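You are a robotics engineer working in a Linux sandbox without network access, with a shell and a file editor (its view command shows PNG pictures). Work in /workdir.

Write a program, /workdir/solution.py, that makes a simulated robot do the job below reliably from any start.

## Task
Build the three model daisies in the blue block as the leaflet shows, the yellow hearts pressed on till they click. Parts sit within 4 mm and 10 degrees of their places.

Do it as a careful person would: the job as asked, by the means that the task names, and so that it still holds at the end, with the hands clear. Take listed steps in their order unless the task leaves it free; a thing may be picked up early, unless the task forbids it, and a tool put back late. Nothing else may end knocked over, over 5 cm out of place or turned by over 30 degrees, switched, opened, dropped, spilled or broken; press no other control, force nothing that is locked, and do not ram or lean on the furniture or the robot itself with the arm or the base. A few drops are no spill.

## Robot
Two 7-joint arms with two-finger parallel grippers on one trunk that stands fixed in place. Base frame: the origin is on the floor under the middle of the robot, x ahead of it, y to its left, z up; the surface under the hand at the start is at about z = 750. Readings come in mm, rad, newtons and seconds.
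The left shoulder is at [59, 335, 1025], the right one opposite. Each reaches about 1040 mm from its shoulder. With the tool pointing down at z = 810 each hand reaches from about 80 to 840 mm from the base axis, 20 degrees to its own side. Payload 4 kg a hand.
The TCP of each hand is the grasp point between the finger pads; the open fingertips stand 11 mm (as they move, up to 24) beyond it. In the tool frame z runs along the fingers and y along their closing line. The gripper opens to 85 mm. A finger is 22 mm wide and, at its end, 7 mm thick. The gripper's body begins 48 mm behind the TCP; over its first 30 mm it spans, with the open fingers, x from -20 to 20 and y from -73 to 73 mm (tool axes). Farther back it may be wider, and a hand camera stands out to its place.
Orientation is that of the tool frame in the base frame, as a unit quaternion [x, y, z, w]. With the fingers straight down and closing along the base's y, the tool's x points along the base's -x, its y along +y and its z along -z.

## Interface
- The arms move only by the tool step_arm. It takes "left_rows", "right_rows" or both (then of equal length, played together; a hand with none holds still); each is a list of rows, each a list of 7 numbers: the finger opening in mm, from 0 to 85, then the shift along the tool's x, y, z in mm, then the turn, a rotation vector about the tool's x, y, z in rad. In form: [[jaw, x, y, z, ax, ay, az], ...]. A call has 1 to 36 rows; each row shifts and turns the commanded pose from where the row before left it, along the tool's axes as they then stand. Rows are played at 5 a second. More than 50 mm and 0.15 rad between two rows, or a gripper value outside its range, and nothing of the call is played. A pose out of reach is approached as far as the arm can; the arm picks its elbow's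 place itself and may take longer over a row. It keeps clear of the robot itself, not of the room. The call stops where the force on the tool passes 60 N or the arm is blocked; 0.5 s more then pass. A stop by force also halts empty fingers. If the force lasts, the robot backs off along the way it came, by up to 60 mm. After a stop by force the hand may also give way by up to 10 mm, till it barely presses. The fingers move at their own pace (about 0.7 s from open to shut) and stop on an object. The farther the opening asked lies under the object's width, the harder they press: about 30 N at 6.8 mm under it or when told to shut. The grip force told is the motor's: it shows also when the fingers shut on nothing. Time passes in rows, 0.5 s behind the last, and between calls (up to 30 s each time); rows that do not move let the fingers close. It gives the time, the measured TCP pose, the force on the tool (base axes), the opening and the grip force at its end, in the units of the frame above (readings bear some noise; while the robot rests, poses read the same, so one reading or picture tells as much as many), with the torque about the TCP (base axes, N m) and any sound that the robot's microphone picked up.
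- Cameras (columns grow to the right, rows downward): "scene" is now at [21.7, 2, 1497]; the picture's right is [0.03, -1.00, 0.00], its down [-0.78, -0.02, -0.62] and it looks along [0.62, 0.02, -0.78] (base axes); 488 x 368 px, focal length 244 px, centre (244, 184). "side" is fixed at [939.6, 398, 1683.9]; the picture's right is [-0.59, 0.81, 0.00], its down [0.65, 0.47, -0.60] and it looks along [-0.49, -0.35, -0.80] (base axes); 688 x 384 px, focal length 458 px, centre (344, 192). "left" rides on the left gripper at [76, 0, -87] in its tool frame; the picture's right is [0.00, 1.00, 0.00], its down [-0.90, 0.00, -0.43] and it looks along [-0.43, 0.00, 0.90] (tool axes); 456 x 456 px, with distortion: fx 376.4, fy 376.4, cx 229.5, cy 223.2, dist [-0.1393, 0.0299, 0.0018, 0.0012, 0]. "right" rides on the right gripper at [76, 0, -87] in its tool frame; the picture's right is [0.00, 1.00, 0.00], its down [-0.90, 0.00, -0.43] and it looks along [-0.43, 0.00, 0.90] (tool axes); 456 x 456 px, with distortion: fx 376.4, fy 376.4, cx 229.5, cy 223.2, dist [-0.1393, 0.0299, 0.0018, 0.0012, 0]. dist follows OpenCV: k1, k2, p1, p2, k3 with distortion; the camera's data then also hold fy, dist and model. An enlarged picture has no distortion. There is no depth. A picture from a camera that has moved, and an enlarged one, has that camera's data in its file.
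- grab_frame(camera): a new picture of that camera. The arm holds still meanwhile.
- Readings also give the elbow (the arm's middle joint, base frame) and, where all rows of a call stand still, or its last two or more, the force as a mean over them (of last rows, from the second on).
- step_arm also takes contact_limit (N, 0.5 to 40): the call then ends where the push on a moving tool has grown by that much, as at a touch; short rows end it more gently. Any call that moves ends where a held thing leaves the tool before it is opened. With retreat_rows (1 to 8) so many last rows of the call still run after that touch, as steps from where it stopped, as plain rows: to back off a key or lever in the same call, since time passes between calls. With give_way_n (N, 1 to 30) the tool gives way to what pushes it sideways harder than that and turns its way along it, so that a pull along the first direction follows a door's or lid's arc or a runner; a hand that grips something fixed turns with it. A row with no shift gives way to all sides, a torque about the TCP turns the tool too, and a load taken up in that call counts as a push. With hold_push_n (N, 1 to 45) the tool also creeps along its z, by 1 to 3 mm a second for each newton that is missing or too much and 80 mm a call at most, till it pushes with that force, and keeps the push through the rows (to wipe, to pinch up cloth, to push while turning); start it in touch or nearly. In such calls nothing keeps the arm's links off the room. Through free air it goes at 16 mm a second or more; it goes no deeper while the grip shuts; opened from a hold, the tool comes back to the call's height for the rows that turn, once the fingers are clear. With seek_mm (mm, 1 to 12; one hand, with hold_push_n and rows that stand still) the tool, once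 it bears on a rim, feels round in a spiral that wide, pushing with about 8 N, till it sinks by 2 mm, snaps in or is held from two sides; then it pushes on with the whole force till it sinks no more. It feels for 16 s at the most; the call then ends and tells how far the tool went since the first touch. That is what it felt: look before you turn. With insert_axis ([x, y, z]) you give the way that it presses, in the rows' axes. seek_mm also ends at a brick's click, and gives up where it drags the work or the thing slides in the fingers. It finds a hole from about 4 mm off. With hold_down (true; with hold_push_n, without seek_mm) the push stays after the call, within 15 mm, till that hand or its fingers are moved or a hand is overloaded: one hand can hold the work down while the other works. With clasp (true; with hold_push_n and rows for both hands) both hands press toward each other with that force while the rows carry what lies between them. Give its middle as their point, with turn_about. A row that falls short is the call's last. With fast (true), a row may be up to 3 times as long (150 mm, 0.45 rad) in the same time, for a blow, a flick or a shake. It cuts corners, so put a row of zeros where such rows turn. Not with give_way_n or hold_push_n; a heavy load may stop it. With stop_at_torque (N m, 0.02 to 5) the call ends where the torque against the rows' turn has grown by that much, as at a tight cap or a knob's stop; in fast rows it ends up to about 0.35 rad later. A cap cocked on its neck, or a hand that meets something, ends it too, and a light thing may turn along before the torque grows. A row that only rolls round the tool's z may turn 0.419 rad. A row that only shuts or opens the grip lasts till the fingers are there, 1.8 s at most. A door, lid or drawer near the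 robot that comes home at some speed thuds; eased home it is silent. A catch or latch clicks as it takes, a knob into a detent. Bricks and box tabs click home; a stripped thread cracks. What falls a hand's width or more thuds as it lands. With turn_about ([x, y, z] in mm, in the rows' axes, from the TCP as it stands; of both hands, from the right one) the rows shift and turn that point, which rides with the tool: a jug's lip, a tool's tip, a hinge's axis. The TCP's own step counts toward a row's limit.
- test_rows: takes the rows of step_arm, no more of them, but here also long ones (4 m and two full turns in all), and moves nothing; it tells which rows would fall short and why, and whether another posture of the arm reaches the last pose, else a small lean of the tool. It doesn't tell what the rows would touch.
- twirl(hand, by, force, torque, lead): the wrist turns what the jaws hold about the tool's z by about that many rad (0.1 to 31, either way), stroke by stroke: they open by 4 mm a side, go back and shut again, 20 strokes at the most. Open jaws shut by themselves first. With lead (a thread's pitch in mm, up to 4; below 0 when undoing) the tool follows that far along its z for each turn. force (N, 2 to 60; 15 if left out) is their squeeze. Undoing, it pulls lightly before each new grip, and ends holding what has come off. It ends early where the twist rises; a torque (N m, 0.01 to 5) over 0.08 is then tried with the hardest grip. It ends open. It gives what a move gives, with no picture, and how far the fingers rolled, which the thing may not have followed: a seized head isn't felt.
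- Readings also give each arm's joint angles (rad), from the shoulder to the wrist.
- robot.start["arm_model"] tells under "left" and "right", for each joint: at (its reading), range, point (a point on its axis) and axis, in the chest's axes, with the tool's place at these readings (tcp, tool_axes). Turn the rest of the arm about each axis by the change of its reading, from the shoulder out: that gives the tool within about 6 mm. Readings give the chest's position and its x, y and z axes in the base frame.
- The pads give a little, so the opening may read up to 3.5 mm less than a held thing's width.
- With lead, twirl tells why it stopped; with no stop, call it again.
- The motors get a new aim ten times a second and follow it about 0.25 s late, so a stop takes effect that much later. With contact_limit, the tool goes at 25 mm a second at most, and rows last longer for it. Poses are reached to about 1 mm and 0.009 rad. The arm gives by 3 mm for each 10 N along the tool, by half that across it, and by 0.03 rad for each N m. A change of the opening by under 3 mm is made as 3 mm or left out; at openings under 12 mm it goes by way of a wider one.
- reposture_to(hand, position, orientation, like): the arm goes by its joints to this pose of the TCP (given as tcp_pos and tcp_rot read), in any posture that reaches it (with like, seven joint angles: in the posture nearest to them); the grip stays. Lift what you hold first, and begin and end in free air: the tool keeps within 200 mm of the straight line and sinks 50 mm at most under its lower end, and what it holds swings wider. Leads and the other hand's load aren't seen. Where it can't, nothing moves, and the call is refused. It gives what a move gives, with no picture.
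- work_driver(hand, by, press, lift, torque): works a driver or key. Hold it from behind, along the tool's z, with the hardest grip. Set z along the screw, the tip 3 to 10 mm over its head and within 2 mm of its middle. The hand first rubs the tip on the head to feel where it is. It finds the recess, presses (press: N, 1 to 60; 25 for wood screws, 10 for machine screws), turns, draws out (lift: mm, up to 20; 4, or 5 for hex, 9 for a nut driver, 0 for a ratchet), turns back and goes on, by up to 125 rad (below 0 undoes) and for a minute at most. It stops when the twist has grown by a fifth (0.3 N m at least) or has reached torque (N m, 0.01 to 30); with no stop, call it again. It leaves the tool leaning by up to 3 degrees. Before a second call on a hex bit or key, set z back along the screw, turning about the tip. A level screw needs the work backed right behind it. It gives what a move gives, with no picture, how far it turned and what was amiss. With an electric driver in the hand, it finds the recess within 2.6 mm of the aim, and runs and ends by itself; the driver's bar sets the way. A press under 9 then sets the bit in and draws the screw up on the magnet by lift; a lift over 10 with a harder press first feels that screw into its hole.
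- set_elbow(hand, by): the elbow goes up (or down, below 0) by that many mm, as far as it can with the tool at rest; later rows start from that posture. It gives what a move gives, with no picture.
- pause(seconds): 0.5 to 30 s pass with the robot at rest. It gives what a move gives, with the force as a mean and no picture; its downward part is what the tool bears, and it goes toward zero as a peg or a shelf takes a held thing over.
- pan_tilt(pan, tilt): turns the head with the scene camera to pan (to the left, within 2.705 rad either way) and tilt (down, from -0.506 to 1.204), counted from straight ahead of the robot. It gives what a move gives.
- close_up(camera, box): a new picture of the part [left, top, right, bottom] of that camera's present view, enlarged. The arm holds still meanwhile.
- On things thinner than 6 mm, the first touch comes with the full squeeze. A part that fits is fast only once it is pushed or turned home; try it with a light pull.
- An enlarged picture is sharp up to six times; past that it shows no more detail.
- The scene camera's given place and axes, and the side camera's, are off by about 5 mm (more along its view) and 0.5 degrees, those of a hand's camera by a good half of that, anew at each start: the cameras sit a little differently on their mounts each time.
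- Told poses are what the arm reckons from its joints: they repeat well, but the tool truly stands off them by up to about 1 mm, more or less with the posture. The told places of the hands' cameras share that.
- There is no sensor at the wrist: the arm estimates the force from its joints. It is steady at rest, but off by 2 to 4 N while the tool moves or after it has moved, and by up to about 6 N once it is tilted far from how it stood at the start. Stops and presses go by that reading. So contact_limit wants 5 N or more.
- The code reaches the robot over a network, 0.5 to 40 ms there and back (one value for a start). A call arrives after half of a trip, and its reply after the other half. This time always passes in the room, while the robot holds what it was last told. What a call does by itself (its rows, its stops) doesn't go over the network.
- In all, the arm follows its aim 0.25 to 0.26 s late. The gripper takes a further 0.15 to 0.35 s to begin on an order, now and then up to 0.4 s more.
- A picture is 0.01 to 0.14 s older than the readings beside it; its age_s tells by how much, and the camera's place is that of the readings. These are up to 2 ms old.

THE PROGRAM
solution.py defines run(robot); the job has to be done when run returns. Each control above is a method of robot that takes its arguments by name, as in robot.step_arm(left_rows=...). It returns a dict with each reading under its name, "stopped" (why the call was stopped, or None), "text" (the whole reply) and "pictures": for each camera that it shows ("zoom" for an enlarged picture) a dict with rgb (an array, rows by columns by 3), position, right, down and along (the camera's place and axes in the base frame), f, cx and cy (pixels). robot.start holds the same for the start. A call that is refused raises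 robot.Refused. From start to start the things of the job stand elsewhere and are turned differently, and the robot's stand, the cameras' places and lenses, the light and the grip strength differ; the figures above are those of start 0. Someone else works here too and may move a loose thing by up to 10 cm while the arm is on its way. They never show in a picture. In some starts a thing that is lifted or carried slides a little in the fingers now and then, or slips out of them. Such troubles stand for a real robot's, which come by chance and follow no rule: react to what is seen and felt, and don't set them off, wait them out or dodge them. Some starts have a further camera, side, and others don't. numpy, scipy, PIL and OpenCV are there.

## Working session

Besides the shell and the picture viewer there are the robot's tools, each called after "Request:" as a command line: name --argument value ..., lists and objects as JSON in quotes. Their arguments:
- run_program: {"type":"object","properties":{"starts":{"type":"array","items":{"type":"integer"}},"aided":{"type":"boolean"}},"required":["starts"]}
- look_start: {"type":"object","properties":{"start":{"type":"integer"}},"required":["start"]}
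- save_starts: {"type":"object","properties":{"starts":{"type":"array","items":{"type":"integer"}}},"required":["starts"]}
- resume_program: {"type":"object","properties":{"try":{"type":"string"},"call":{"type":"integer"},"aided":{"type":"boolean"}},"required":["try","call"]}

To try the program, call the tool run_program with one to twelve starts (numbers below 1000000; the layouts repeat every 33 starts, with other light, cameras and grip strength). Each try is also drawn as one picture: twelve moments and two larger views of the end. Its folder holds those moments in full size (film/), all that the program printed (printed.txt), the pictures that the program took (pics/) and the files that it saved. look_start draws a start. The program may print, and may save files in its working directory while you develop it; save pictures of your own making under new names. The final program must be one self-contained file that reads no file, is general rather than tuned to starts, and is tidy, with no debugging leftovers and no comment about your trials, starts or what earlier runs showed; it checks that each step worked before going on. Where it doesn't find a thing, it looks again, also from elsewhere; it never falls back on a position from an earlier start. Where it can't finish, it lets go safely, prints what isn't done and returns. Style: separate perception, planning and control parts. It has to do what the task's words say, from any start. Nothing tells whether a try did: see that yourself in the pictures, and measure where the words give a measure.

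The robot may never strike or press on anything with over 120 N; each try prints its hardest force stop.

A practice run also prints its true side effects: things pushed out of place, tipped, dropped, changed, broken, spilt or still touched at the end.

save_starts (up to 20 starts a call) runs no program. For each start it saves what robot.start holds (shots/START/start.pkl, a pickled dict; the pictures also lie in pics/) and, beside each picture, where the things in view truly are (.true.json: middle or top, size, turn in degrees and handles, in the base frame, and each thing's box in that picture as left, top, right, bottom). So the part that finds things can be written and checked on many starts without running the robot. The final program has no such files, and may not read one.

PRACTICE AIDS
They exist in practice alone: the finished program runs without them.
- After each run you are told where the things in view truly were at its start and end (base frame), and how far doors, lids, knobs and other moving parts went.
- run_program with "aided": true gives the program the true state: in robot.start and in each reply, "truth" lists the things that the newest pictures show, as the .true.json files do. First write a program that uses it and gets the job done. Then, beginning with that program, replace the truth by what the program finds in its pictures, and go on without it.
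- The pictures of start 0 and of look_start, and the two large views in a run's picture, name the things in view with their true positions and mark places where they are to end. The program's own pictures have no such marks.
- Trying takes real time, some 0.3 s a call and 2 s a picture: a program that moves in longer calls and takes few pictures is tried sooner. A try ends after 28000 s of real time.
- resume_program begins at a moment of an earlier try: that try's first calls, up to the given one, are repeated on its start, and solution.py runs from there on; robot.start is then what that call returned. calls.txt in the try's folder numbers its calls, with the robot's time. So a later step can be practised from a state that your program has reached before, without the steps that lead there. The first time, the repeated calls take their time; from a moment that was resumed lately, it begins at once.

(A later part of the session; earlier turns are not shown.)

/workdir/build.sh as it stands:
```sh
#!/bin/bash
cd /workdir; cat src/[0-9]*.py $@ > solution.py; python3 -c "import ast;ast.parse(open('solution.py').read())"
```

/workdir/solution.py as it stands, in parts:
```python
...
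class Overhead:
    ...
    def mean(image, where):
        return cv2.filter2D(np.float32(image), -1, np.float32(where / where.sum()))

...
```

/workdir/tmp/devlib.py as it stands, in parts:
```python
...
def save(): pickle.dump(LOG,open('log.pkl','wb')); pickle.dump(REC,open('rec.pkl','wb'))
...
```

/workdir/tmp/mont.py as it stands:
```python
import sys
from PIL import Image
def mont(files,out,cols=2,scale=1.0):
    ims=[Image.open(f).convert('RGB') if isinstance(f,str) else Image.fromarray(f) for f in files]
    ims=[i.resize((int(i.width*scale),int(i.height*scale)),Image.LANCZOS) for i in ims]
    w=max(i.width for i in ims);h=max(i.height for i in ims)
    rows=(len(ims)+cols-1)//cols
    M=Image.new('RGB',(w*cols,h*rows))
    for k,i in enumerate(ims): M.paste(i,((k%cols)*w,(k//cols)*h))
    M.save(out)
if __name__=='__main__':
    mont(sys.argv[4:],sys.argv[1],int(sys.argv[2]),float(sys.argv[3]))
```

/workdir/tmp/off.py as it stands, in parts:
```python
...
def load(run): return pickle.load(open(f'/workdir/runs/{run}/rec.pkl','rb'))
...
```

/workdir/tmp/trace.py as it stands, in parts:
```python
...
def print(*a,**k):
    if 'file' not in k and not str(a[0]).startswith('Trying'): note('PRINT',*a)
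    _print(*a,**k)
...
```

View /workdir/tmp/c106.png

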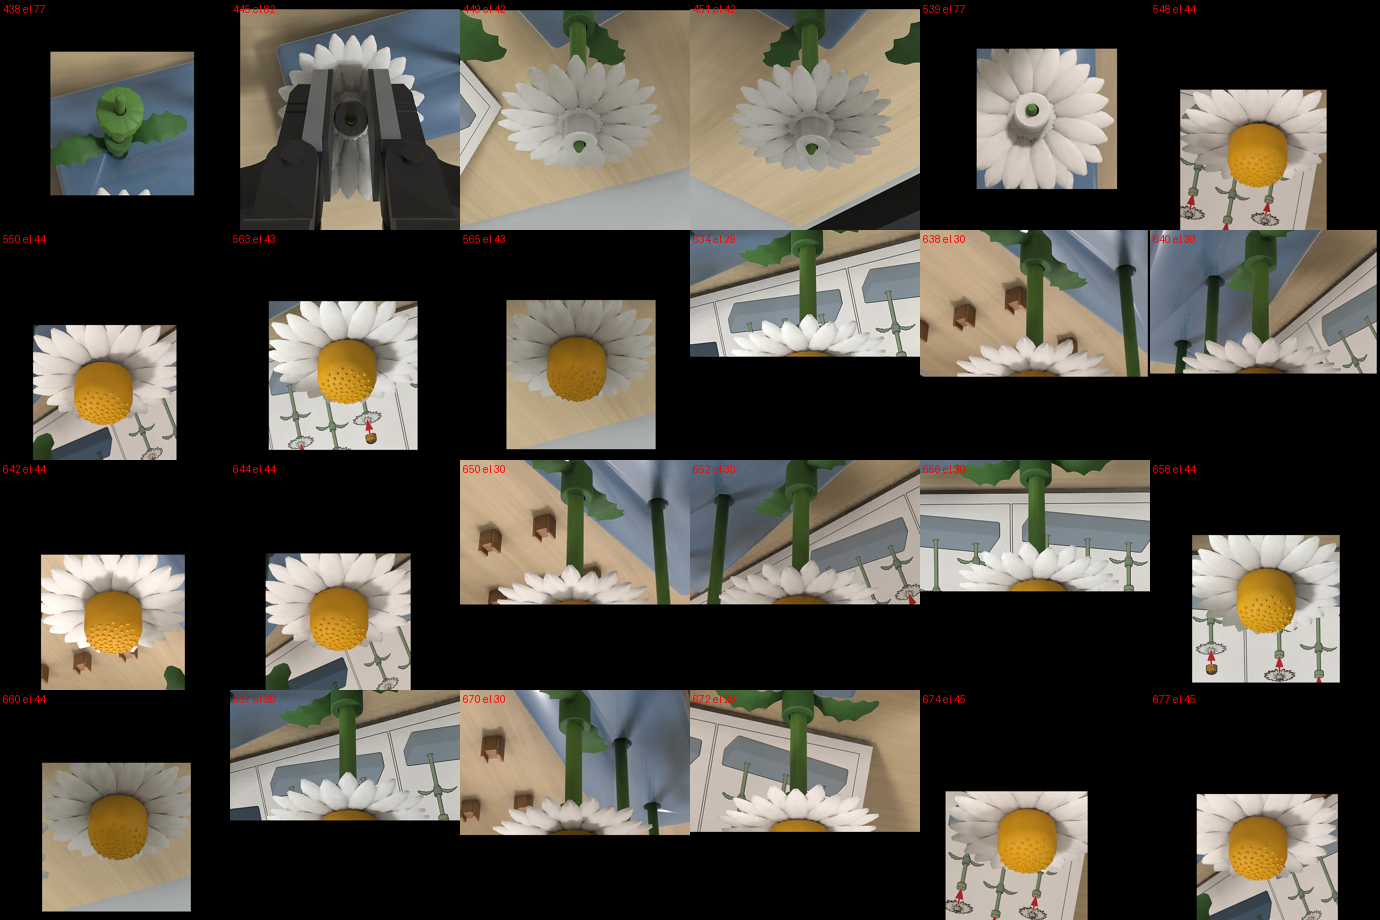

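```bash
cd /workdir && python3 - <<'E'
import glob,json,numpy as np,re,cv2
from PIL import Image, ImageDraw
fs=sorted(glob.glob('runs/038_start68/pics/*.json'))
from collections import Counter
print(Counter(f.split('_')[-1] for f in fs))
for f in fs:
    d=json.load(open(f))
    if d['position'][2]>1400: print(f.split('/')[-1], d['position'], d['along'], round(d['f']), d['cx'], d['cy'])
E
wc -l runs/038_start68/calls.txt; grep -n "class Run" -A40 tmp/off.py | head -90
```

```text
Counter({'zoom.json': 167, 'scene.json': 2, 'left.json': 1, 'right.json': 1, 'side.json': 1})
000_scene.json [6.2, -1.6, 1480.6] [0.4228, -0.0107, -0.9061] 184 244.0 184.0
000_side.json [481.0, 954.1, 1621.8] [-0.147, -0.7773, -0.6117] 528 344.0 192.0
021_scene.json [12.2, -0.0, 1486.1] [0.4975, 0.0003, -0.8674] 184 244.0 184.0
022_zoom.json [12.2, -0.0, 1486.1] [0.4975, 0.0003, -0.8674] 783 708.7 302.8
023_zoom.json [12.2, -0.0, 1486.1] [0.4975, 0.0003, -0.8674] 780 707.2 76.1
024_zoom.json [12.2, -0.0, 1486.1] [0.4975, 0.0003, -0.8674] 783 246.1 302.8
025_zoom.json [12.2, -0.0, 1486.1] [0.4976, 0.0003, -0.8674] 780 246.1 76.1
026_zoom.json [12.2, -0.0, 1486.1] [0.4976, 0.0003, -0.8674] 783 -216.4 302.8
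027_zoom.json [12.2, -0.0, 1486.1] [0.4976, 0.0003, -0.8674] 780 -214.9 76.1
590 runs/038_start68/calls.txt
38:class Run:
39-    def __init__(s,name):
40-        s.dir=f'/workdir/runs/{name}'; s.rec=load(name); s.fits=pickle.load(open(s.dir+'/fits.pkl','rb')); s.log=pickle.load(open(s.dir+'/log.pkl','rb'))
41-    def view(s,i):
42-        r=dict(s.rec[i]); r['rgb']=cv2.imdecode(r['rgb'],-1); r['hidden']=cv2.imdecode(r['hidden'],-1); return mkview(r)
43-    def shape(s,i):
44-        f=s.fits[i]
45-        return f.get('obj') or SH.get(f['shape']) or Shape('tip','green',f['solids'],screens=f.get('screens',()))
46-    def views(s,i): return [s.view(j) for j in s.fits[i]['views']]
47-    def pics(s,i,gain=1.3,k=1,both=True):
48-        f=s.fits[i]; out=[]
49-        for v in s.views(i):
50-            im=draw(v,s.shape(i),f['before'],gain,k=k,col=(0,128,255))
51-            if f['after'] is not None: im=draw(v,s.shape(i),f['after'],img=im if both else None,gain=gain,k=k)
52-            cv2.putText(im,f"{i} {f['name']} {f['shares'][-1]:.2f}",(4,14),0,.5,(255,255,0),1); out.append(im)
53-        return out
54-def sheet(ims,name,cols=3,size=None):
55-    if size: ims=[cv2.resize(i,(size,size),interpolation=cv2.INTER_AREA) for i in ims]
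56-    h,w=max(i.shape[0] for i in ims),max(i.shape[1] for i in ims); rows=-(-len(ims)//cols)
57-    o=np.zeros((rows*h,cols*w,3),np.uint8)
58-    for n,i in enumerate(ims): o[n//cols*h:n//cols*h+i.shape[0],n%cols*w:n%cols*w+i.shape[1]]=i
59-    cv2.imwrite(f'/workdir/tmp/{name}.png',o[...,::-1])
60-class FakeLink:
61-    def __init__(s,start=0): s.readings=dict(pickle.load(open(f'/workdir/shots/{start}/start.pkl','rb')))
62-def run_scene(R,clock):
63-    """Scene from a run's head views and located parts, as at a clock."""
64-    sc=Scene(); views=[R.view(i) for i,r in enumerate(R.rec) if r.get('head') and r['clock']<40]
65-    ov=Overhead(views,WORK_AREA); seen=spot_block(ov,views)
66-    blk=[f for f in R.fits if f['name']=='locate_block'][0]['after']; sc.move_block(blk)
67-    for v in views: v.camera=moved(v.camera,sc.block.middle-seen.middle)
68-    ov=Overhead(views,WORK_AREA); sc.board,wood=spot_board(ov,views,sc.block); sc.leaflet=spot_leaflet(ov,views,sc.board,wood)
69-    T=max((r for r in R.rec if r.get('head') and r['clock']<=clock+15),key=lambda r:(round(r['clock']/20),len(r['truth'])))['truth']
70-    for t in sorted(T,key=lambda t:'stem' not in t['name']):
71-        p=truth_part(t)
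72-        if p is None or p.shape is BLOCK: continue
73-        if p.middle[2]<800:
74-            sc.loose.append(p)
75-            if p.shape in STEMS: sc.fixtures[p.shape.name]=rest_balls(p)
76-    return sc
77-def build_to(sc,n,stems=True):
78-    """Give each daisy its first n parts (list or int)."""
```

View /workdir/runs/038_start68/film.png

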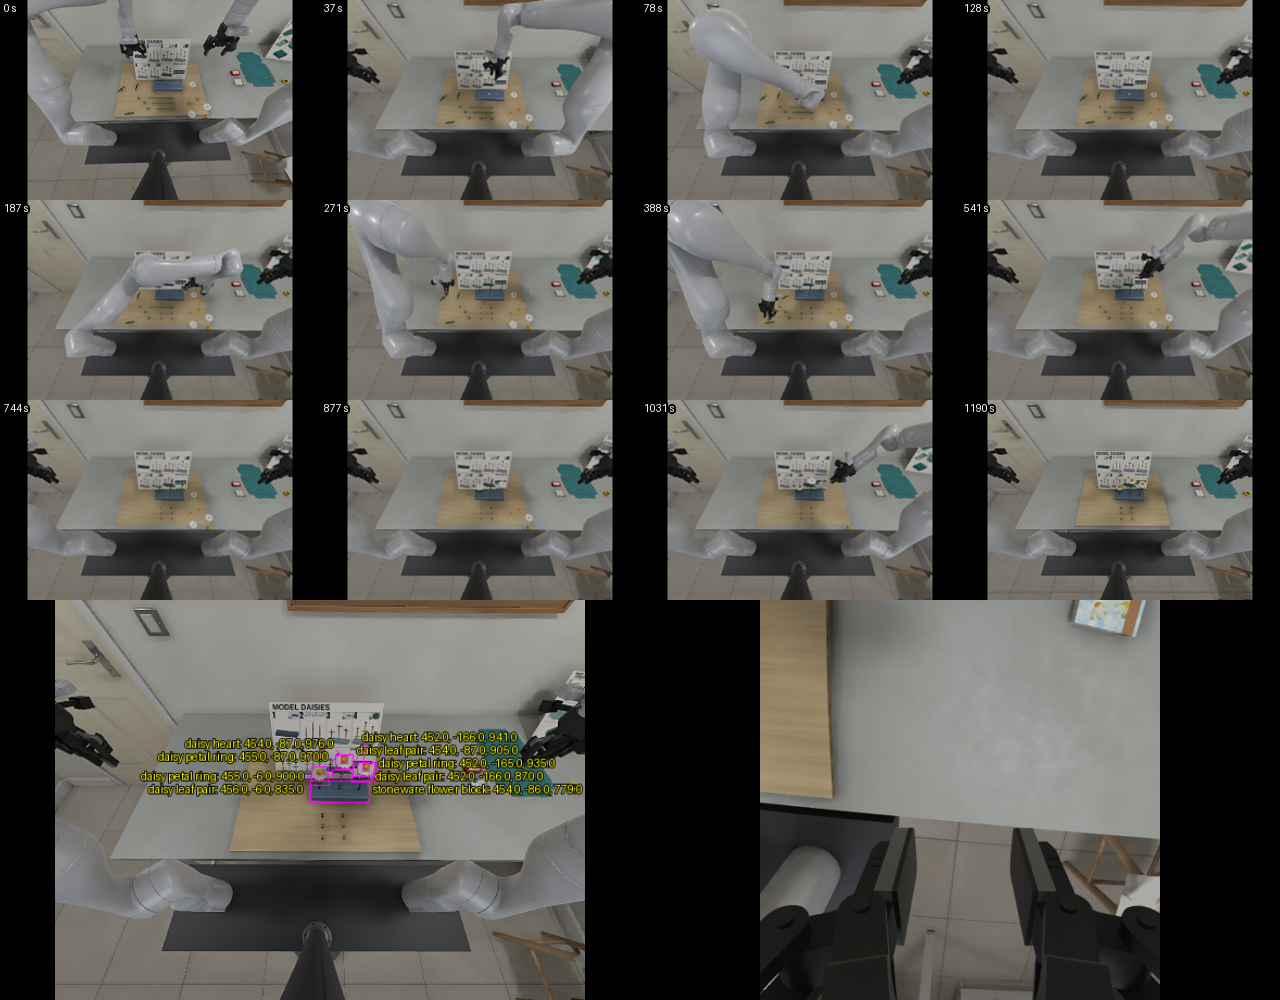

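```bash
cd /workdir && cmp solution.py tmp/solution_037.py && ./build.sh tmp/trace.py && cat tmp/trace.py | head -120
```

```text
# ---------------- dev tracing (not part of the final program)
import pickle, traceback, time, functools, sys
exec(open('/workdir/tmp/truth.py').read())
np.set_printoptions(precision=1,suppress=True,linewidth=200)
REC=[]; LOG=[]; OUT=open('trace.txt','w'); CTX=[]; STATE={}
def note(*a):
    print('%6.1f'%STATE.get('clock',0),'  '*len(CTX)+' '.join(str(x) for x in a),file=OUT,flush=True)
_print=print
def print(*a,**k):
    if 'file' not in k and not str(a[0]).startswith('Trying'): note('PRINT',*a)
    _print(*a,**k)
_call=Link.call
def call(self,name,**a):
    r=_call(self,name,**a); STATE['clock']=r.get('clock',STATE.get('clock',0)); STATE['n']=STATE.get('n',0)+1
    if r.get('truth'): STATE['truth']=r['truth']['things'] if isinstance(r['truth'],dict) else r['truth']
    extra=[l for l in r['text'].split('\n') if l.startswith('heard') or 'leant' in l]
    if r.get('stopped') and 'as much as' not in r['stopped']: extra.append(r['stopped'])
    if extra: note('TEXT',extra)
    return r
Link.call=call
_play=Hand.play
def play(self,poses,**o):
    try: r=_play(self,poses,**o); return r
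    finally: LOG.append(dict(n=STATE['n'],clock=STATE['clock'],side=self.side,ctx=tuple(CTX),aim=self.aim,pose=self.pose,joints=self.joints,force=self._reading('force'),o=o,rows=len(poses)))
Hand.play=play
_feel=Hand.feel
def feel(self,goal,limit,shift=2.5):
    r=_feel(self,goal,limit,shift)
    if CTX and CTX[-1] in ('slide_home','press') and shift<3 or r: note('feel','TOUCH' if r else 'free','off',self.pose[:3,3]-goal[:3,3],'F',self._reading('force'))
    return r
Hand.feel=feel
def keep(v,hand=None,**k):
    REC.append(dict(tag=CTX[-1] if CTX else '',ctx=tuple(CTX),clock=STATE['clock'],side=hand and hand.side,rgb=cv2.imencode('.png',v.rgb)[1],f=v.f,centre=v.centre,camera=v.camera,hidden=cv2.imencode('.png',v.hidden)[1],tool=hand and hand.pose,width=hand and hand.width,truth=STATE.get('truth'),**k)); v.rec=len(REC)-1; return v
_view=Hand.view
Hand.view=lambda self,*a,**k: keep(_view(self,*a,**k),self)
_hv=Crew.head_views
Crew.head_views=lambda self,e: [keep(v,head=True) for v in _hv(self,e)]
def brief(x):
    if isinstance(x,Part): return f'{x.shape.name}@{x.middle}'
    if isinstance(x,(Shape,)): return x.name
    if isinstance(x,Daisy): return x.stem.name.split()[0]
    if isinstance(x,Hand): return x.side
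    if isinstance(x,Transfer): u=x.load_pose[:3,2]; return f'{x.hand.side} cost {x.cost:.1f} tilt {np.degrees(np.arctan2(u[0],-u[2])):.0f}'
    if isinstance(x,(bool,float,np.floating,np.bool_)): return f'{x:.2f}' if isinstance(x,float) else str(x)
    return ''
def wrap(cls,*names):
    for name in names:
        def w(self,*a,_f=getattr(cls,name),_n=name,**k):
            if not _n.startswith(('check','line','slide','find','confirm','fit')) and (_n!='grip' or 'true_up' in CTX): note(_n,*map(brief,a),f'#{STATE.get("n",0)}' if _n in('deliver','true_up') else '')
            CTX.append(_n)
            try:
                r=_f(self,*a,**k)
                if _n in('slide_home','true_up'): note('->',brief(r))
                return r
            finally: CTX.pop()
        setattr(cls,name,w)
wrap(Builder,'deliver','pick','set_down','line_up','slide_home','fit','press','confirm','recover','true_up','grip')
wrap(Lookout,'calibrate','survey','_inspect','check_part','check_load','check_place','check_fitted','find','is_loose')
wrap(Hand,'raise_elbow')
_bf=best_fit
def best_fit(*a,**k):
    r=_bf(*a,**k); STATE.setdefault('shares',[]).append(r[1]); return r
def verr(shape,pose):
    if not STATE.get('truth') or pose is None: return ''
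    c=carry(pose,shape.height/2*UP); T=[t for t in STATE['truth'] if (truth_part(t) or Part(None,None)).shape is shape]
    if not T: return ''
    t=min(T,key=lambda t:np.linalg.norm(t['centre']-c)); return f"| err {c-t['centre']} ttilt {t['tilt']}"
FITS=[]
def logged(name,describe):
    f=globals()[name]
    def w(*a):
        STATE['shares']=[]; r=f(*a); shape,before,after,views=describe(r,*a)
        FITS.append(dict(name=name,clock=STATE['clock'],shape=shape.name,solids=shape.solids if shape.name=='tip' else None,screens=shape.screens,before=before,after=after,views=[v.rec for v in views],shares=STATE['shares']))
        ref=shape.middle if name!='locate_stem' else shape.points[:,2].max()*UP
        note(name,'s',' '.join('%.2f'%s for s in STATE['shares']),'NONE' if after is None else f'd {carry(after,ref)-carry(before,ref)} turn {np.degrees(Rotation.from_matrix(after[:3,:3]@before[:3,:3].T).magnitude()):.1f} tilt {angle_between(after[:3,2],UP):.1f}',verr(shape,after),f'[{len(FITS)-1}]')
        return r
    globals()[name]=w
logged('locate_part',lambda r,g,vs:(g.shape,g.pose,r and r.pose,vs))
logged('locate_block',lambda r,g,vs,re:(BLOCK,g.pose,r,vs))
logged('relocate',lambda r,p,v:(p.shape,p.pose,r,[v]))
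logged('locate_load',lambda r,sh,tool,lp,v:(sh,tool@lp,tool@r[0],[v]))
logged('locate_stem',lambda r,d,h,v:(crown(d),d.parts[0].pose,r,[v]))
logged('locate_fitted',lambda r,p,d,f,vs:(p.shape,p.pose,r,vs))
_sp=spot_parts
def spot_parts(*a):
    r=_sp(*a); note('spotted',' '.join(f'{p.shape.name[:3]}({p.middle[0]:.0f},{p.middle[1]:.0f})' for p in r)); return r
_cm=camera_mount
def camera_mount(v):
    r=_cm(v); note('mount',r[0][:3,3]-CAMERA_MOUNT[:3,3],'%.2f'%r[1]); return r
_push=Hand.push
def push(self,g):
    _push(self,g); STATE['push']=(self.pose-g)[:3,3]; note('push',(self.pose-g)[:3,3],'F',self.force)
Hand.push=push
_take=Hand.take
def take(self,*a):
    _take(self,*a); note('width',self.width,self._reading('gripper_force'))
Hand.take=take
def _sinit(self,m): Exception.__init__(self,m); note('SETBACK',m)
Setback.__init__=_sinit
_park=Crew.park
def park(self,h):
    if h.load: note('PARK WITH LOAD')
    _park(self,h)
Crew.park=park
_run=run
def run(robot):
    try: _run(robot)
    except Exception: traceback.print_exc(); note(traceback.format_exc())
    pickle.dump(LOG,open('log.pkl','wb')); pickle.dump(REC,open('rec.pkl','wb')); pickle.dump(FITS,open('fits.pkl','wb'))
_cs=Lookout.check_stance
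def check_stance(self,d):
    r=_cs(self,d); T=STATE.get('truth') or []
    B=[truth_part(t) for t in T if 'block' in t['name']]; H=[np.array(t['centre']) for t in T if 'heart' in t['name']]
    e=''
    if B:
        f=carry(B[0].pose,(d.along,0,0)); e=f'foot err {(d.pivot-f)[:2]}'
        if H: e+=f' true overhang {min(((h-f)[:2] for h in H),key=np.linalg.norm)}'
    note('stance',r,'overhang',(carry(d.parts[0].pose,d.stem.height*UP)-d.pivot)[:2],'leaf %.1f'%self.scene.leaf_turn(d.parts[1].pose),e); return r
Lookout.check_stance=check_stance
```

Request:
run_program --starts '[68]' --aided true

```text
start 68: the program ran to its end; ended at 1291 s after 624 calls; force stops 0; side effects: none; picture: runs/039_start68/film.png
truly, at the start (base frame, mm): stoneware flower block middle [452.0, -87.0, 779.0], turned 88.0 degrees; short daisy stem middle [254.0, -63.0, 778.0], turned 0.0 degrees; daisy leaf pair middle [457.0, 173.0, 769.0], turned -11.0 degrees; daisy calyx middle [351.0, 150.0, 768.0], turned 70.0 degrees; daisy petal ring middle [269.0, -379.0, 768.0], turned -90.0 degrees; tall daisy stem middle [344.0, -28.0, 778.0], turned 0.0 degrees; daisy leaf pair middle [226.0, 212.0, 769.0], turned -81.0 degrees; daisy calyx middle [310.0, 103.0, 768.0], turned 43.0 degrees; daisy petal ring middle [214.0, -251.0, 768.0], turned 164.0 degrees; medium daisy stem middle [299.0, -46.0, 778.0], turned 0.0 degrees; daisy leaf pair middle [436.0, 296.0, 769.0], turned 140.0 degrees; daisy calyx middle [262.0, 72.0, 768.0], turned 163.0 degrees; daisy petal ring middle [473.0, -299.0, 768.0], turned 9.0 degrees; daisy heart middle [331.0, -316.0, 770.0], turned -11.0 degrees; daisy heart middle [192.0, -361.0, 758.0], turned 107.0 degrees; daisy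 heart middle [298.0, -249.0, 770.0], turned -157.0 degrees
truly, at the end (base frame, mm): stoneware flower block middle [452.0, -87.0, 779.0], turned 88.0 degrees; short daisy stem middle [455.0, -7.0, 839.0], turned 28.0 degrees; daisy leaf pair middle [449.0, -166.0, 870.0], turned 88.0 degrees; daisy calyx middle [455.0, -6.0, 889.0], turned -72.0 degrees; daisy petal ring middle [452.0, -87.0, 970.0], turned 41.0 degrees; tall daisy stem middle [452.0, -87.0, 874.0], turned 25.0 degrees; daisy leaf pair middle [452.0, -87.0, 905.0], turned -92.0 degrees; daisy calyx middle [450.0, -167.0, 924.0], turned -147.0 degrees; daisy petal ring middle [455.0, -7.0, 900.0], turned -70.0 degrees; medium daisy stem middle [449.0, -167.0, 856.0], turned 43.0 degrees; daisy leaf pair middle [455.0, -6.0, 835.0], turned -92.0 degrees; daisy calyx middle [452.0, -87.0, 959.0], turned -2.0 degrees; daisy petal ring middle [450.0, -167.0, 935.0], turned 21.0 degrees; daisy heart middle [455.0, -7.0, 906.0], turned 21.0 degrees; daisy heart middle [452.0, -87.0, 976.0], turned 31.0 degrees; daisy heart middle [449.0, -167.0, 941.0], turned 119.0 degrees
Trying again: the calyx isn't where it was
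All three daisies are built.
```

```bash
cd /workdir && ./build.sh && cmp solution.py tmp/solution_037.py && cmp solution.py runs/038_start68/solution.py && echo restored
python3 - <<'E'
import glob,json,numpy as np,cv2
from PIL import Image
fs=sorted(glob.glob('runs/038_start68/film/*.png'))
d=json.load(open('runs/038_start68/pics/021_scene.json'))
def proj(P):
    r=np.array(P)-d['position']; z=r@d['along']; return d['cx']+d['f']*(r@d['right'])/z, d['cy']+d['f']*(r@d['down'])/z
print(Image.open(fs[1]).size, proj([452,-87,795]), proj([420,-190,765]), proj([420,10,765]))
for f in fs[1:]:
    a=np.asarray(Image.open(f).convert('RGB')).astype(float)
    b=a[...,2]-a[...,0]
    u,v=map(int,proj([420,-165,765]))
    u2,_=map(int,proj([420,-15,765]))
    def edge(u):
        col=b[v-6:v+8,u-3:u+4].mean(1); lo,hi=col[-2:].mean(),col[:3].mean()
        return ((col-lo)/(hi-lo)).clip(0,1).sum()
    print(f.split('/')[-1], round(edge(u),2), round(edge(u2),2))
E
grep -n -i "medium" runs/039_start68/trace.txt | cut -c1-120 | head -30
```

```text
restored
(640, 400) (np.float64(263.6767370147928), np.float64(175.51796492849104)) (np.float64(286.37583539815085), np.float64(185.1396756697202)) (np.float64(241.82721970457393), np.float64(185.1173203478116))
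01_37s.png 4.77 11.96
02_78s.png 5.43 11.94
03_128s.png 4.93 11.98
04_187s.png 5.17 3.75
05_271s.png 4.83 4.59
06_388s.png 7.47 7.79
07_541s.png 9.23 2.85
08_744s.png 9.9 2.8
09_877s.png 9.97 2.82
10_1031s.png 9.59 2.84
11_1190s.png 4.91 3.3
20:  95.8   _inspect medium stem@[298.5 -33.6 778. ] 
22: 114.2 deliver medium stem@[298.4 -33.1 778. ] medium #62
23: 114.2   pick medium stem@[298.4 -33.1 778. ] left cost 4.3 tilt -45 
58: 301.9 deliver leaf pair@[456.3 173.3 769. ] medium #153
67: 363.8 deliver leaf pair@[224.8 212.4 769. ] medium #173
76: 415.2 deliver leaf pair@[439.2 120.1 769. ] medium #194
112: 625.8 deliver calyx@[309.2 103.  767.5] medium #289
158: 817.7 deliver petal ring@[ 472.7 -298.1  768. ] medium #393
198:1028.0 deliver heart@[ 296.7 -249.1  770. ] medium #493
208:1076.4 press medium 
246:1252.1 true_up medium #609
```

```bash
cd /workdir && python3 - <<'E'
import glob,json,numpy as np,cv2
from PIL import Image, ImageDraw
fs=sorted(glob.glob('runs/038_start68/film/*.png'))
W=Image.new('RGB',(4*360,3*240))
for i,f in enumerate(fs):
    im=Image.open(f).convert('RGB').crop((298,165,388,225)).resize((360,240),Image.BICUBIC)
    ImageDraw.Draw(im).text((3,3),f.split('/')[-1],fill=(255,0,0))
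    W.paste(im,((i%4)*360,(i//4)*240))
    a=np.asarray(Image.open(f).convert('RGB')).astype(float); b=a[...,2]-a[...,0]
    def edge(u):
        col=b[196:208,u-3:u+4].mean(1); lo,hi=col[-2:].mean(),col[:2].mean()
        return round(((col-lo)/(hi-lo)).clip(0,1).sum(),2)
    print(f.split('/')[-1], edge(360), edge(342), edge(322))
W.save('tmp/b68.png')
E
```

```text
00_0s.png 6.28 9.19 8.74
01_37s.png 5.18 4.26 4.2
02_78s.png 7.1 6.6 10.33
03_128s.png 5.34 4.44 4.07
04_187s.png 4.23 4.24 4.01
05_271s.png 4.22 4.19 3.89
06_388s.png 4.29 4.28 3.96
07_541s.png 4.07 4.17 4.3
08_744s.png 4.33 4.28 3.98
09_877s.png 4.27 4.35 3.97
10_1031s.png 4.09 4.43 4.17
11_1190s.png 5.02 4.93 4.72
```

View /workdir/tmp/b68.png

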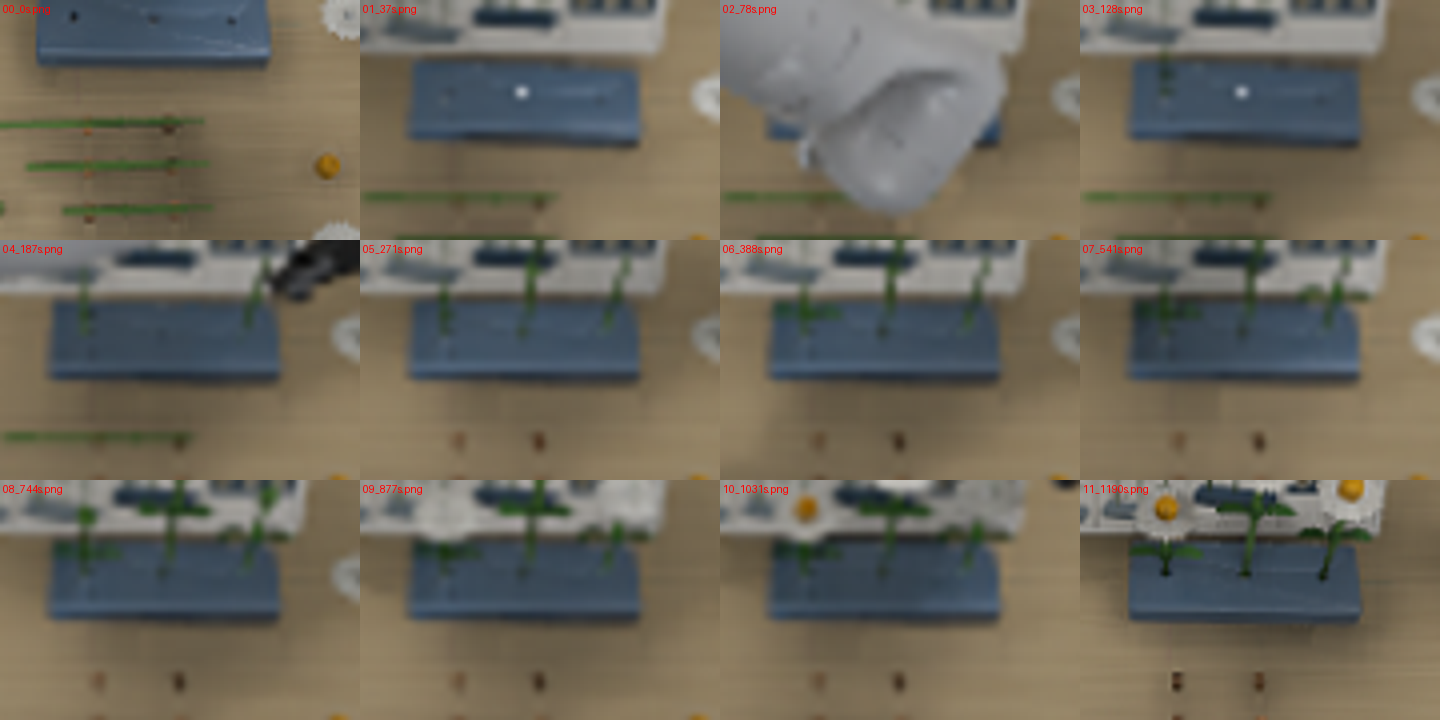

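```bash
cd /workdir && cmp solution.py runs/037_start27/solution.py && cmp solution.py runs/038_start116/solution.py && python3 -c "import ast;ast.parse(open('solution.py').read());print('same as tested, parses')"; grep -n -E "^(import|from) " solution.py; grep -n -i -E "truth|open\(|pickle|trial|earlier run|debug|imwrite|\.save\(" solution.py; grep -n "print(" solution.py; sed -n 1,25p solution.py; cat runs/03[78]_*/printed.txt | sort | uniq -c | cut -c1-140
```

```text
same as tested, parses
7:import collections
8:import contextlib
9:import copy
10:import itertools
11:from dataclasses import dataclass, field, replace
13:import cv2
14:import numpy as np
15:from scipy.linalg import block_diag
16:from scipy.spatial.transform import Rotation
2282:                print(loss)
2285:                print(f"Trying again: {mishap}")
2305:        print(f"Nothing is built: {setback}")
2315:    print("\n".join(builder.doubts.values()) or "All three daisies are built.")
"""Build three model daisies in the blue block: stems, leaf pairs, calyxes, petal rings, hearts.

Lengths are in mm, poses are 4 x 4 matrices in the base frame. A part's own frame has its origin in
the middle of its underside and z along its hole or shaft.
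The sections are: geometry, the kit, perception, planning, control and the job itself.
"""
import collections
import contextlib
import copy
import itertools
from dataclasses import dataclass, field, replace

import cv2
import numpy as np
from scipy.linalg import block_diag
from scipy.spatial.transform import Rotation


# ======================================================================================================
# Geometry
# ======================================================================================================

UP = np.array([0.0, 0.0, 1.0])
TOOL_DOWN = np.diag([-1.0, 1.0, -1.0])
TABLE_Z = 750.0
     15 All three daisies are built.
      2 Trying again: the calyx isn't where it was
      1 Trying again: the heart isn't where it was
      1 Trying again: the left hand stopped in row 5 (left hand): the held thing left the tool; the commanded pose is now the measured one
      1 Trying again: the petal ring has shifted in the fingers
      1 Trying again: the right hand stopped in row 3 (right hand): the held thing left the tool; the commanded pose is now the measured one
      1 Trying again: there is no way to take the heart
```

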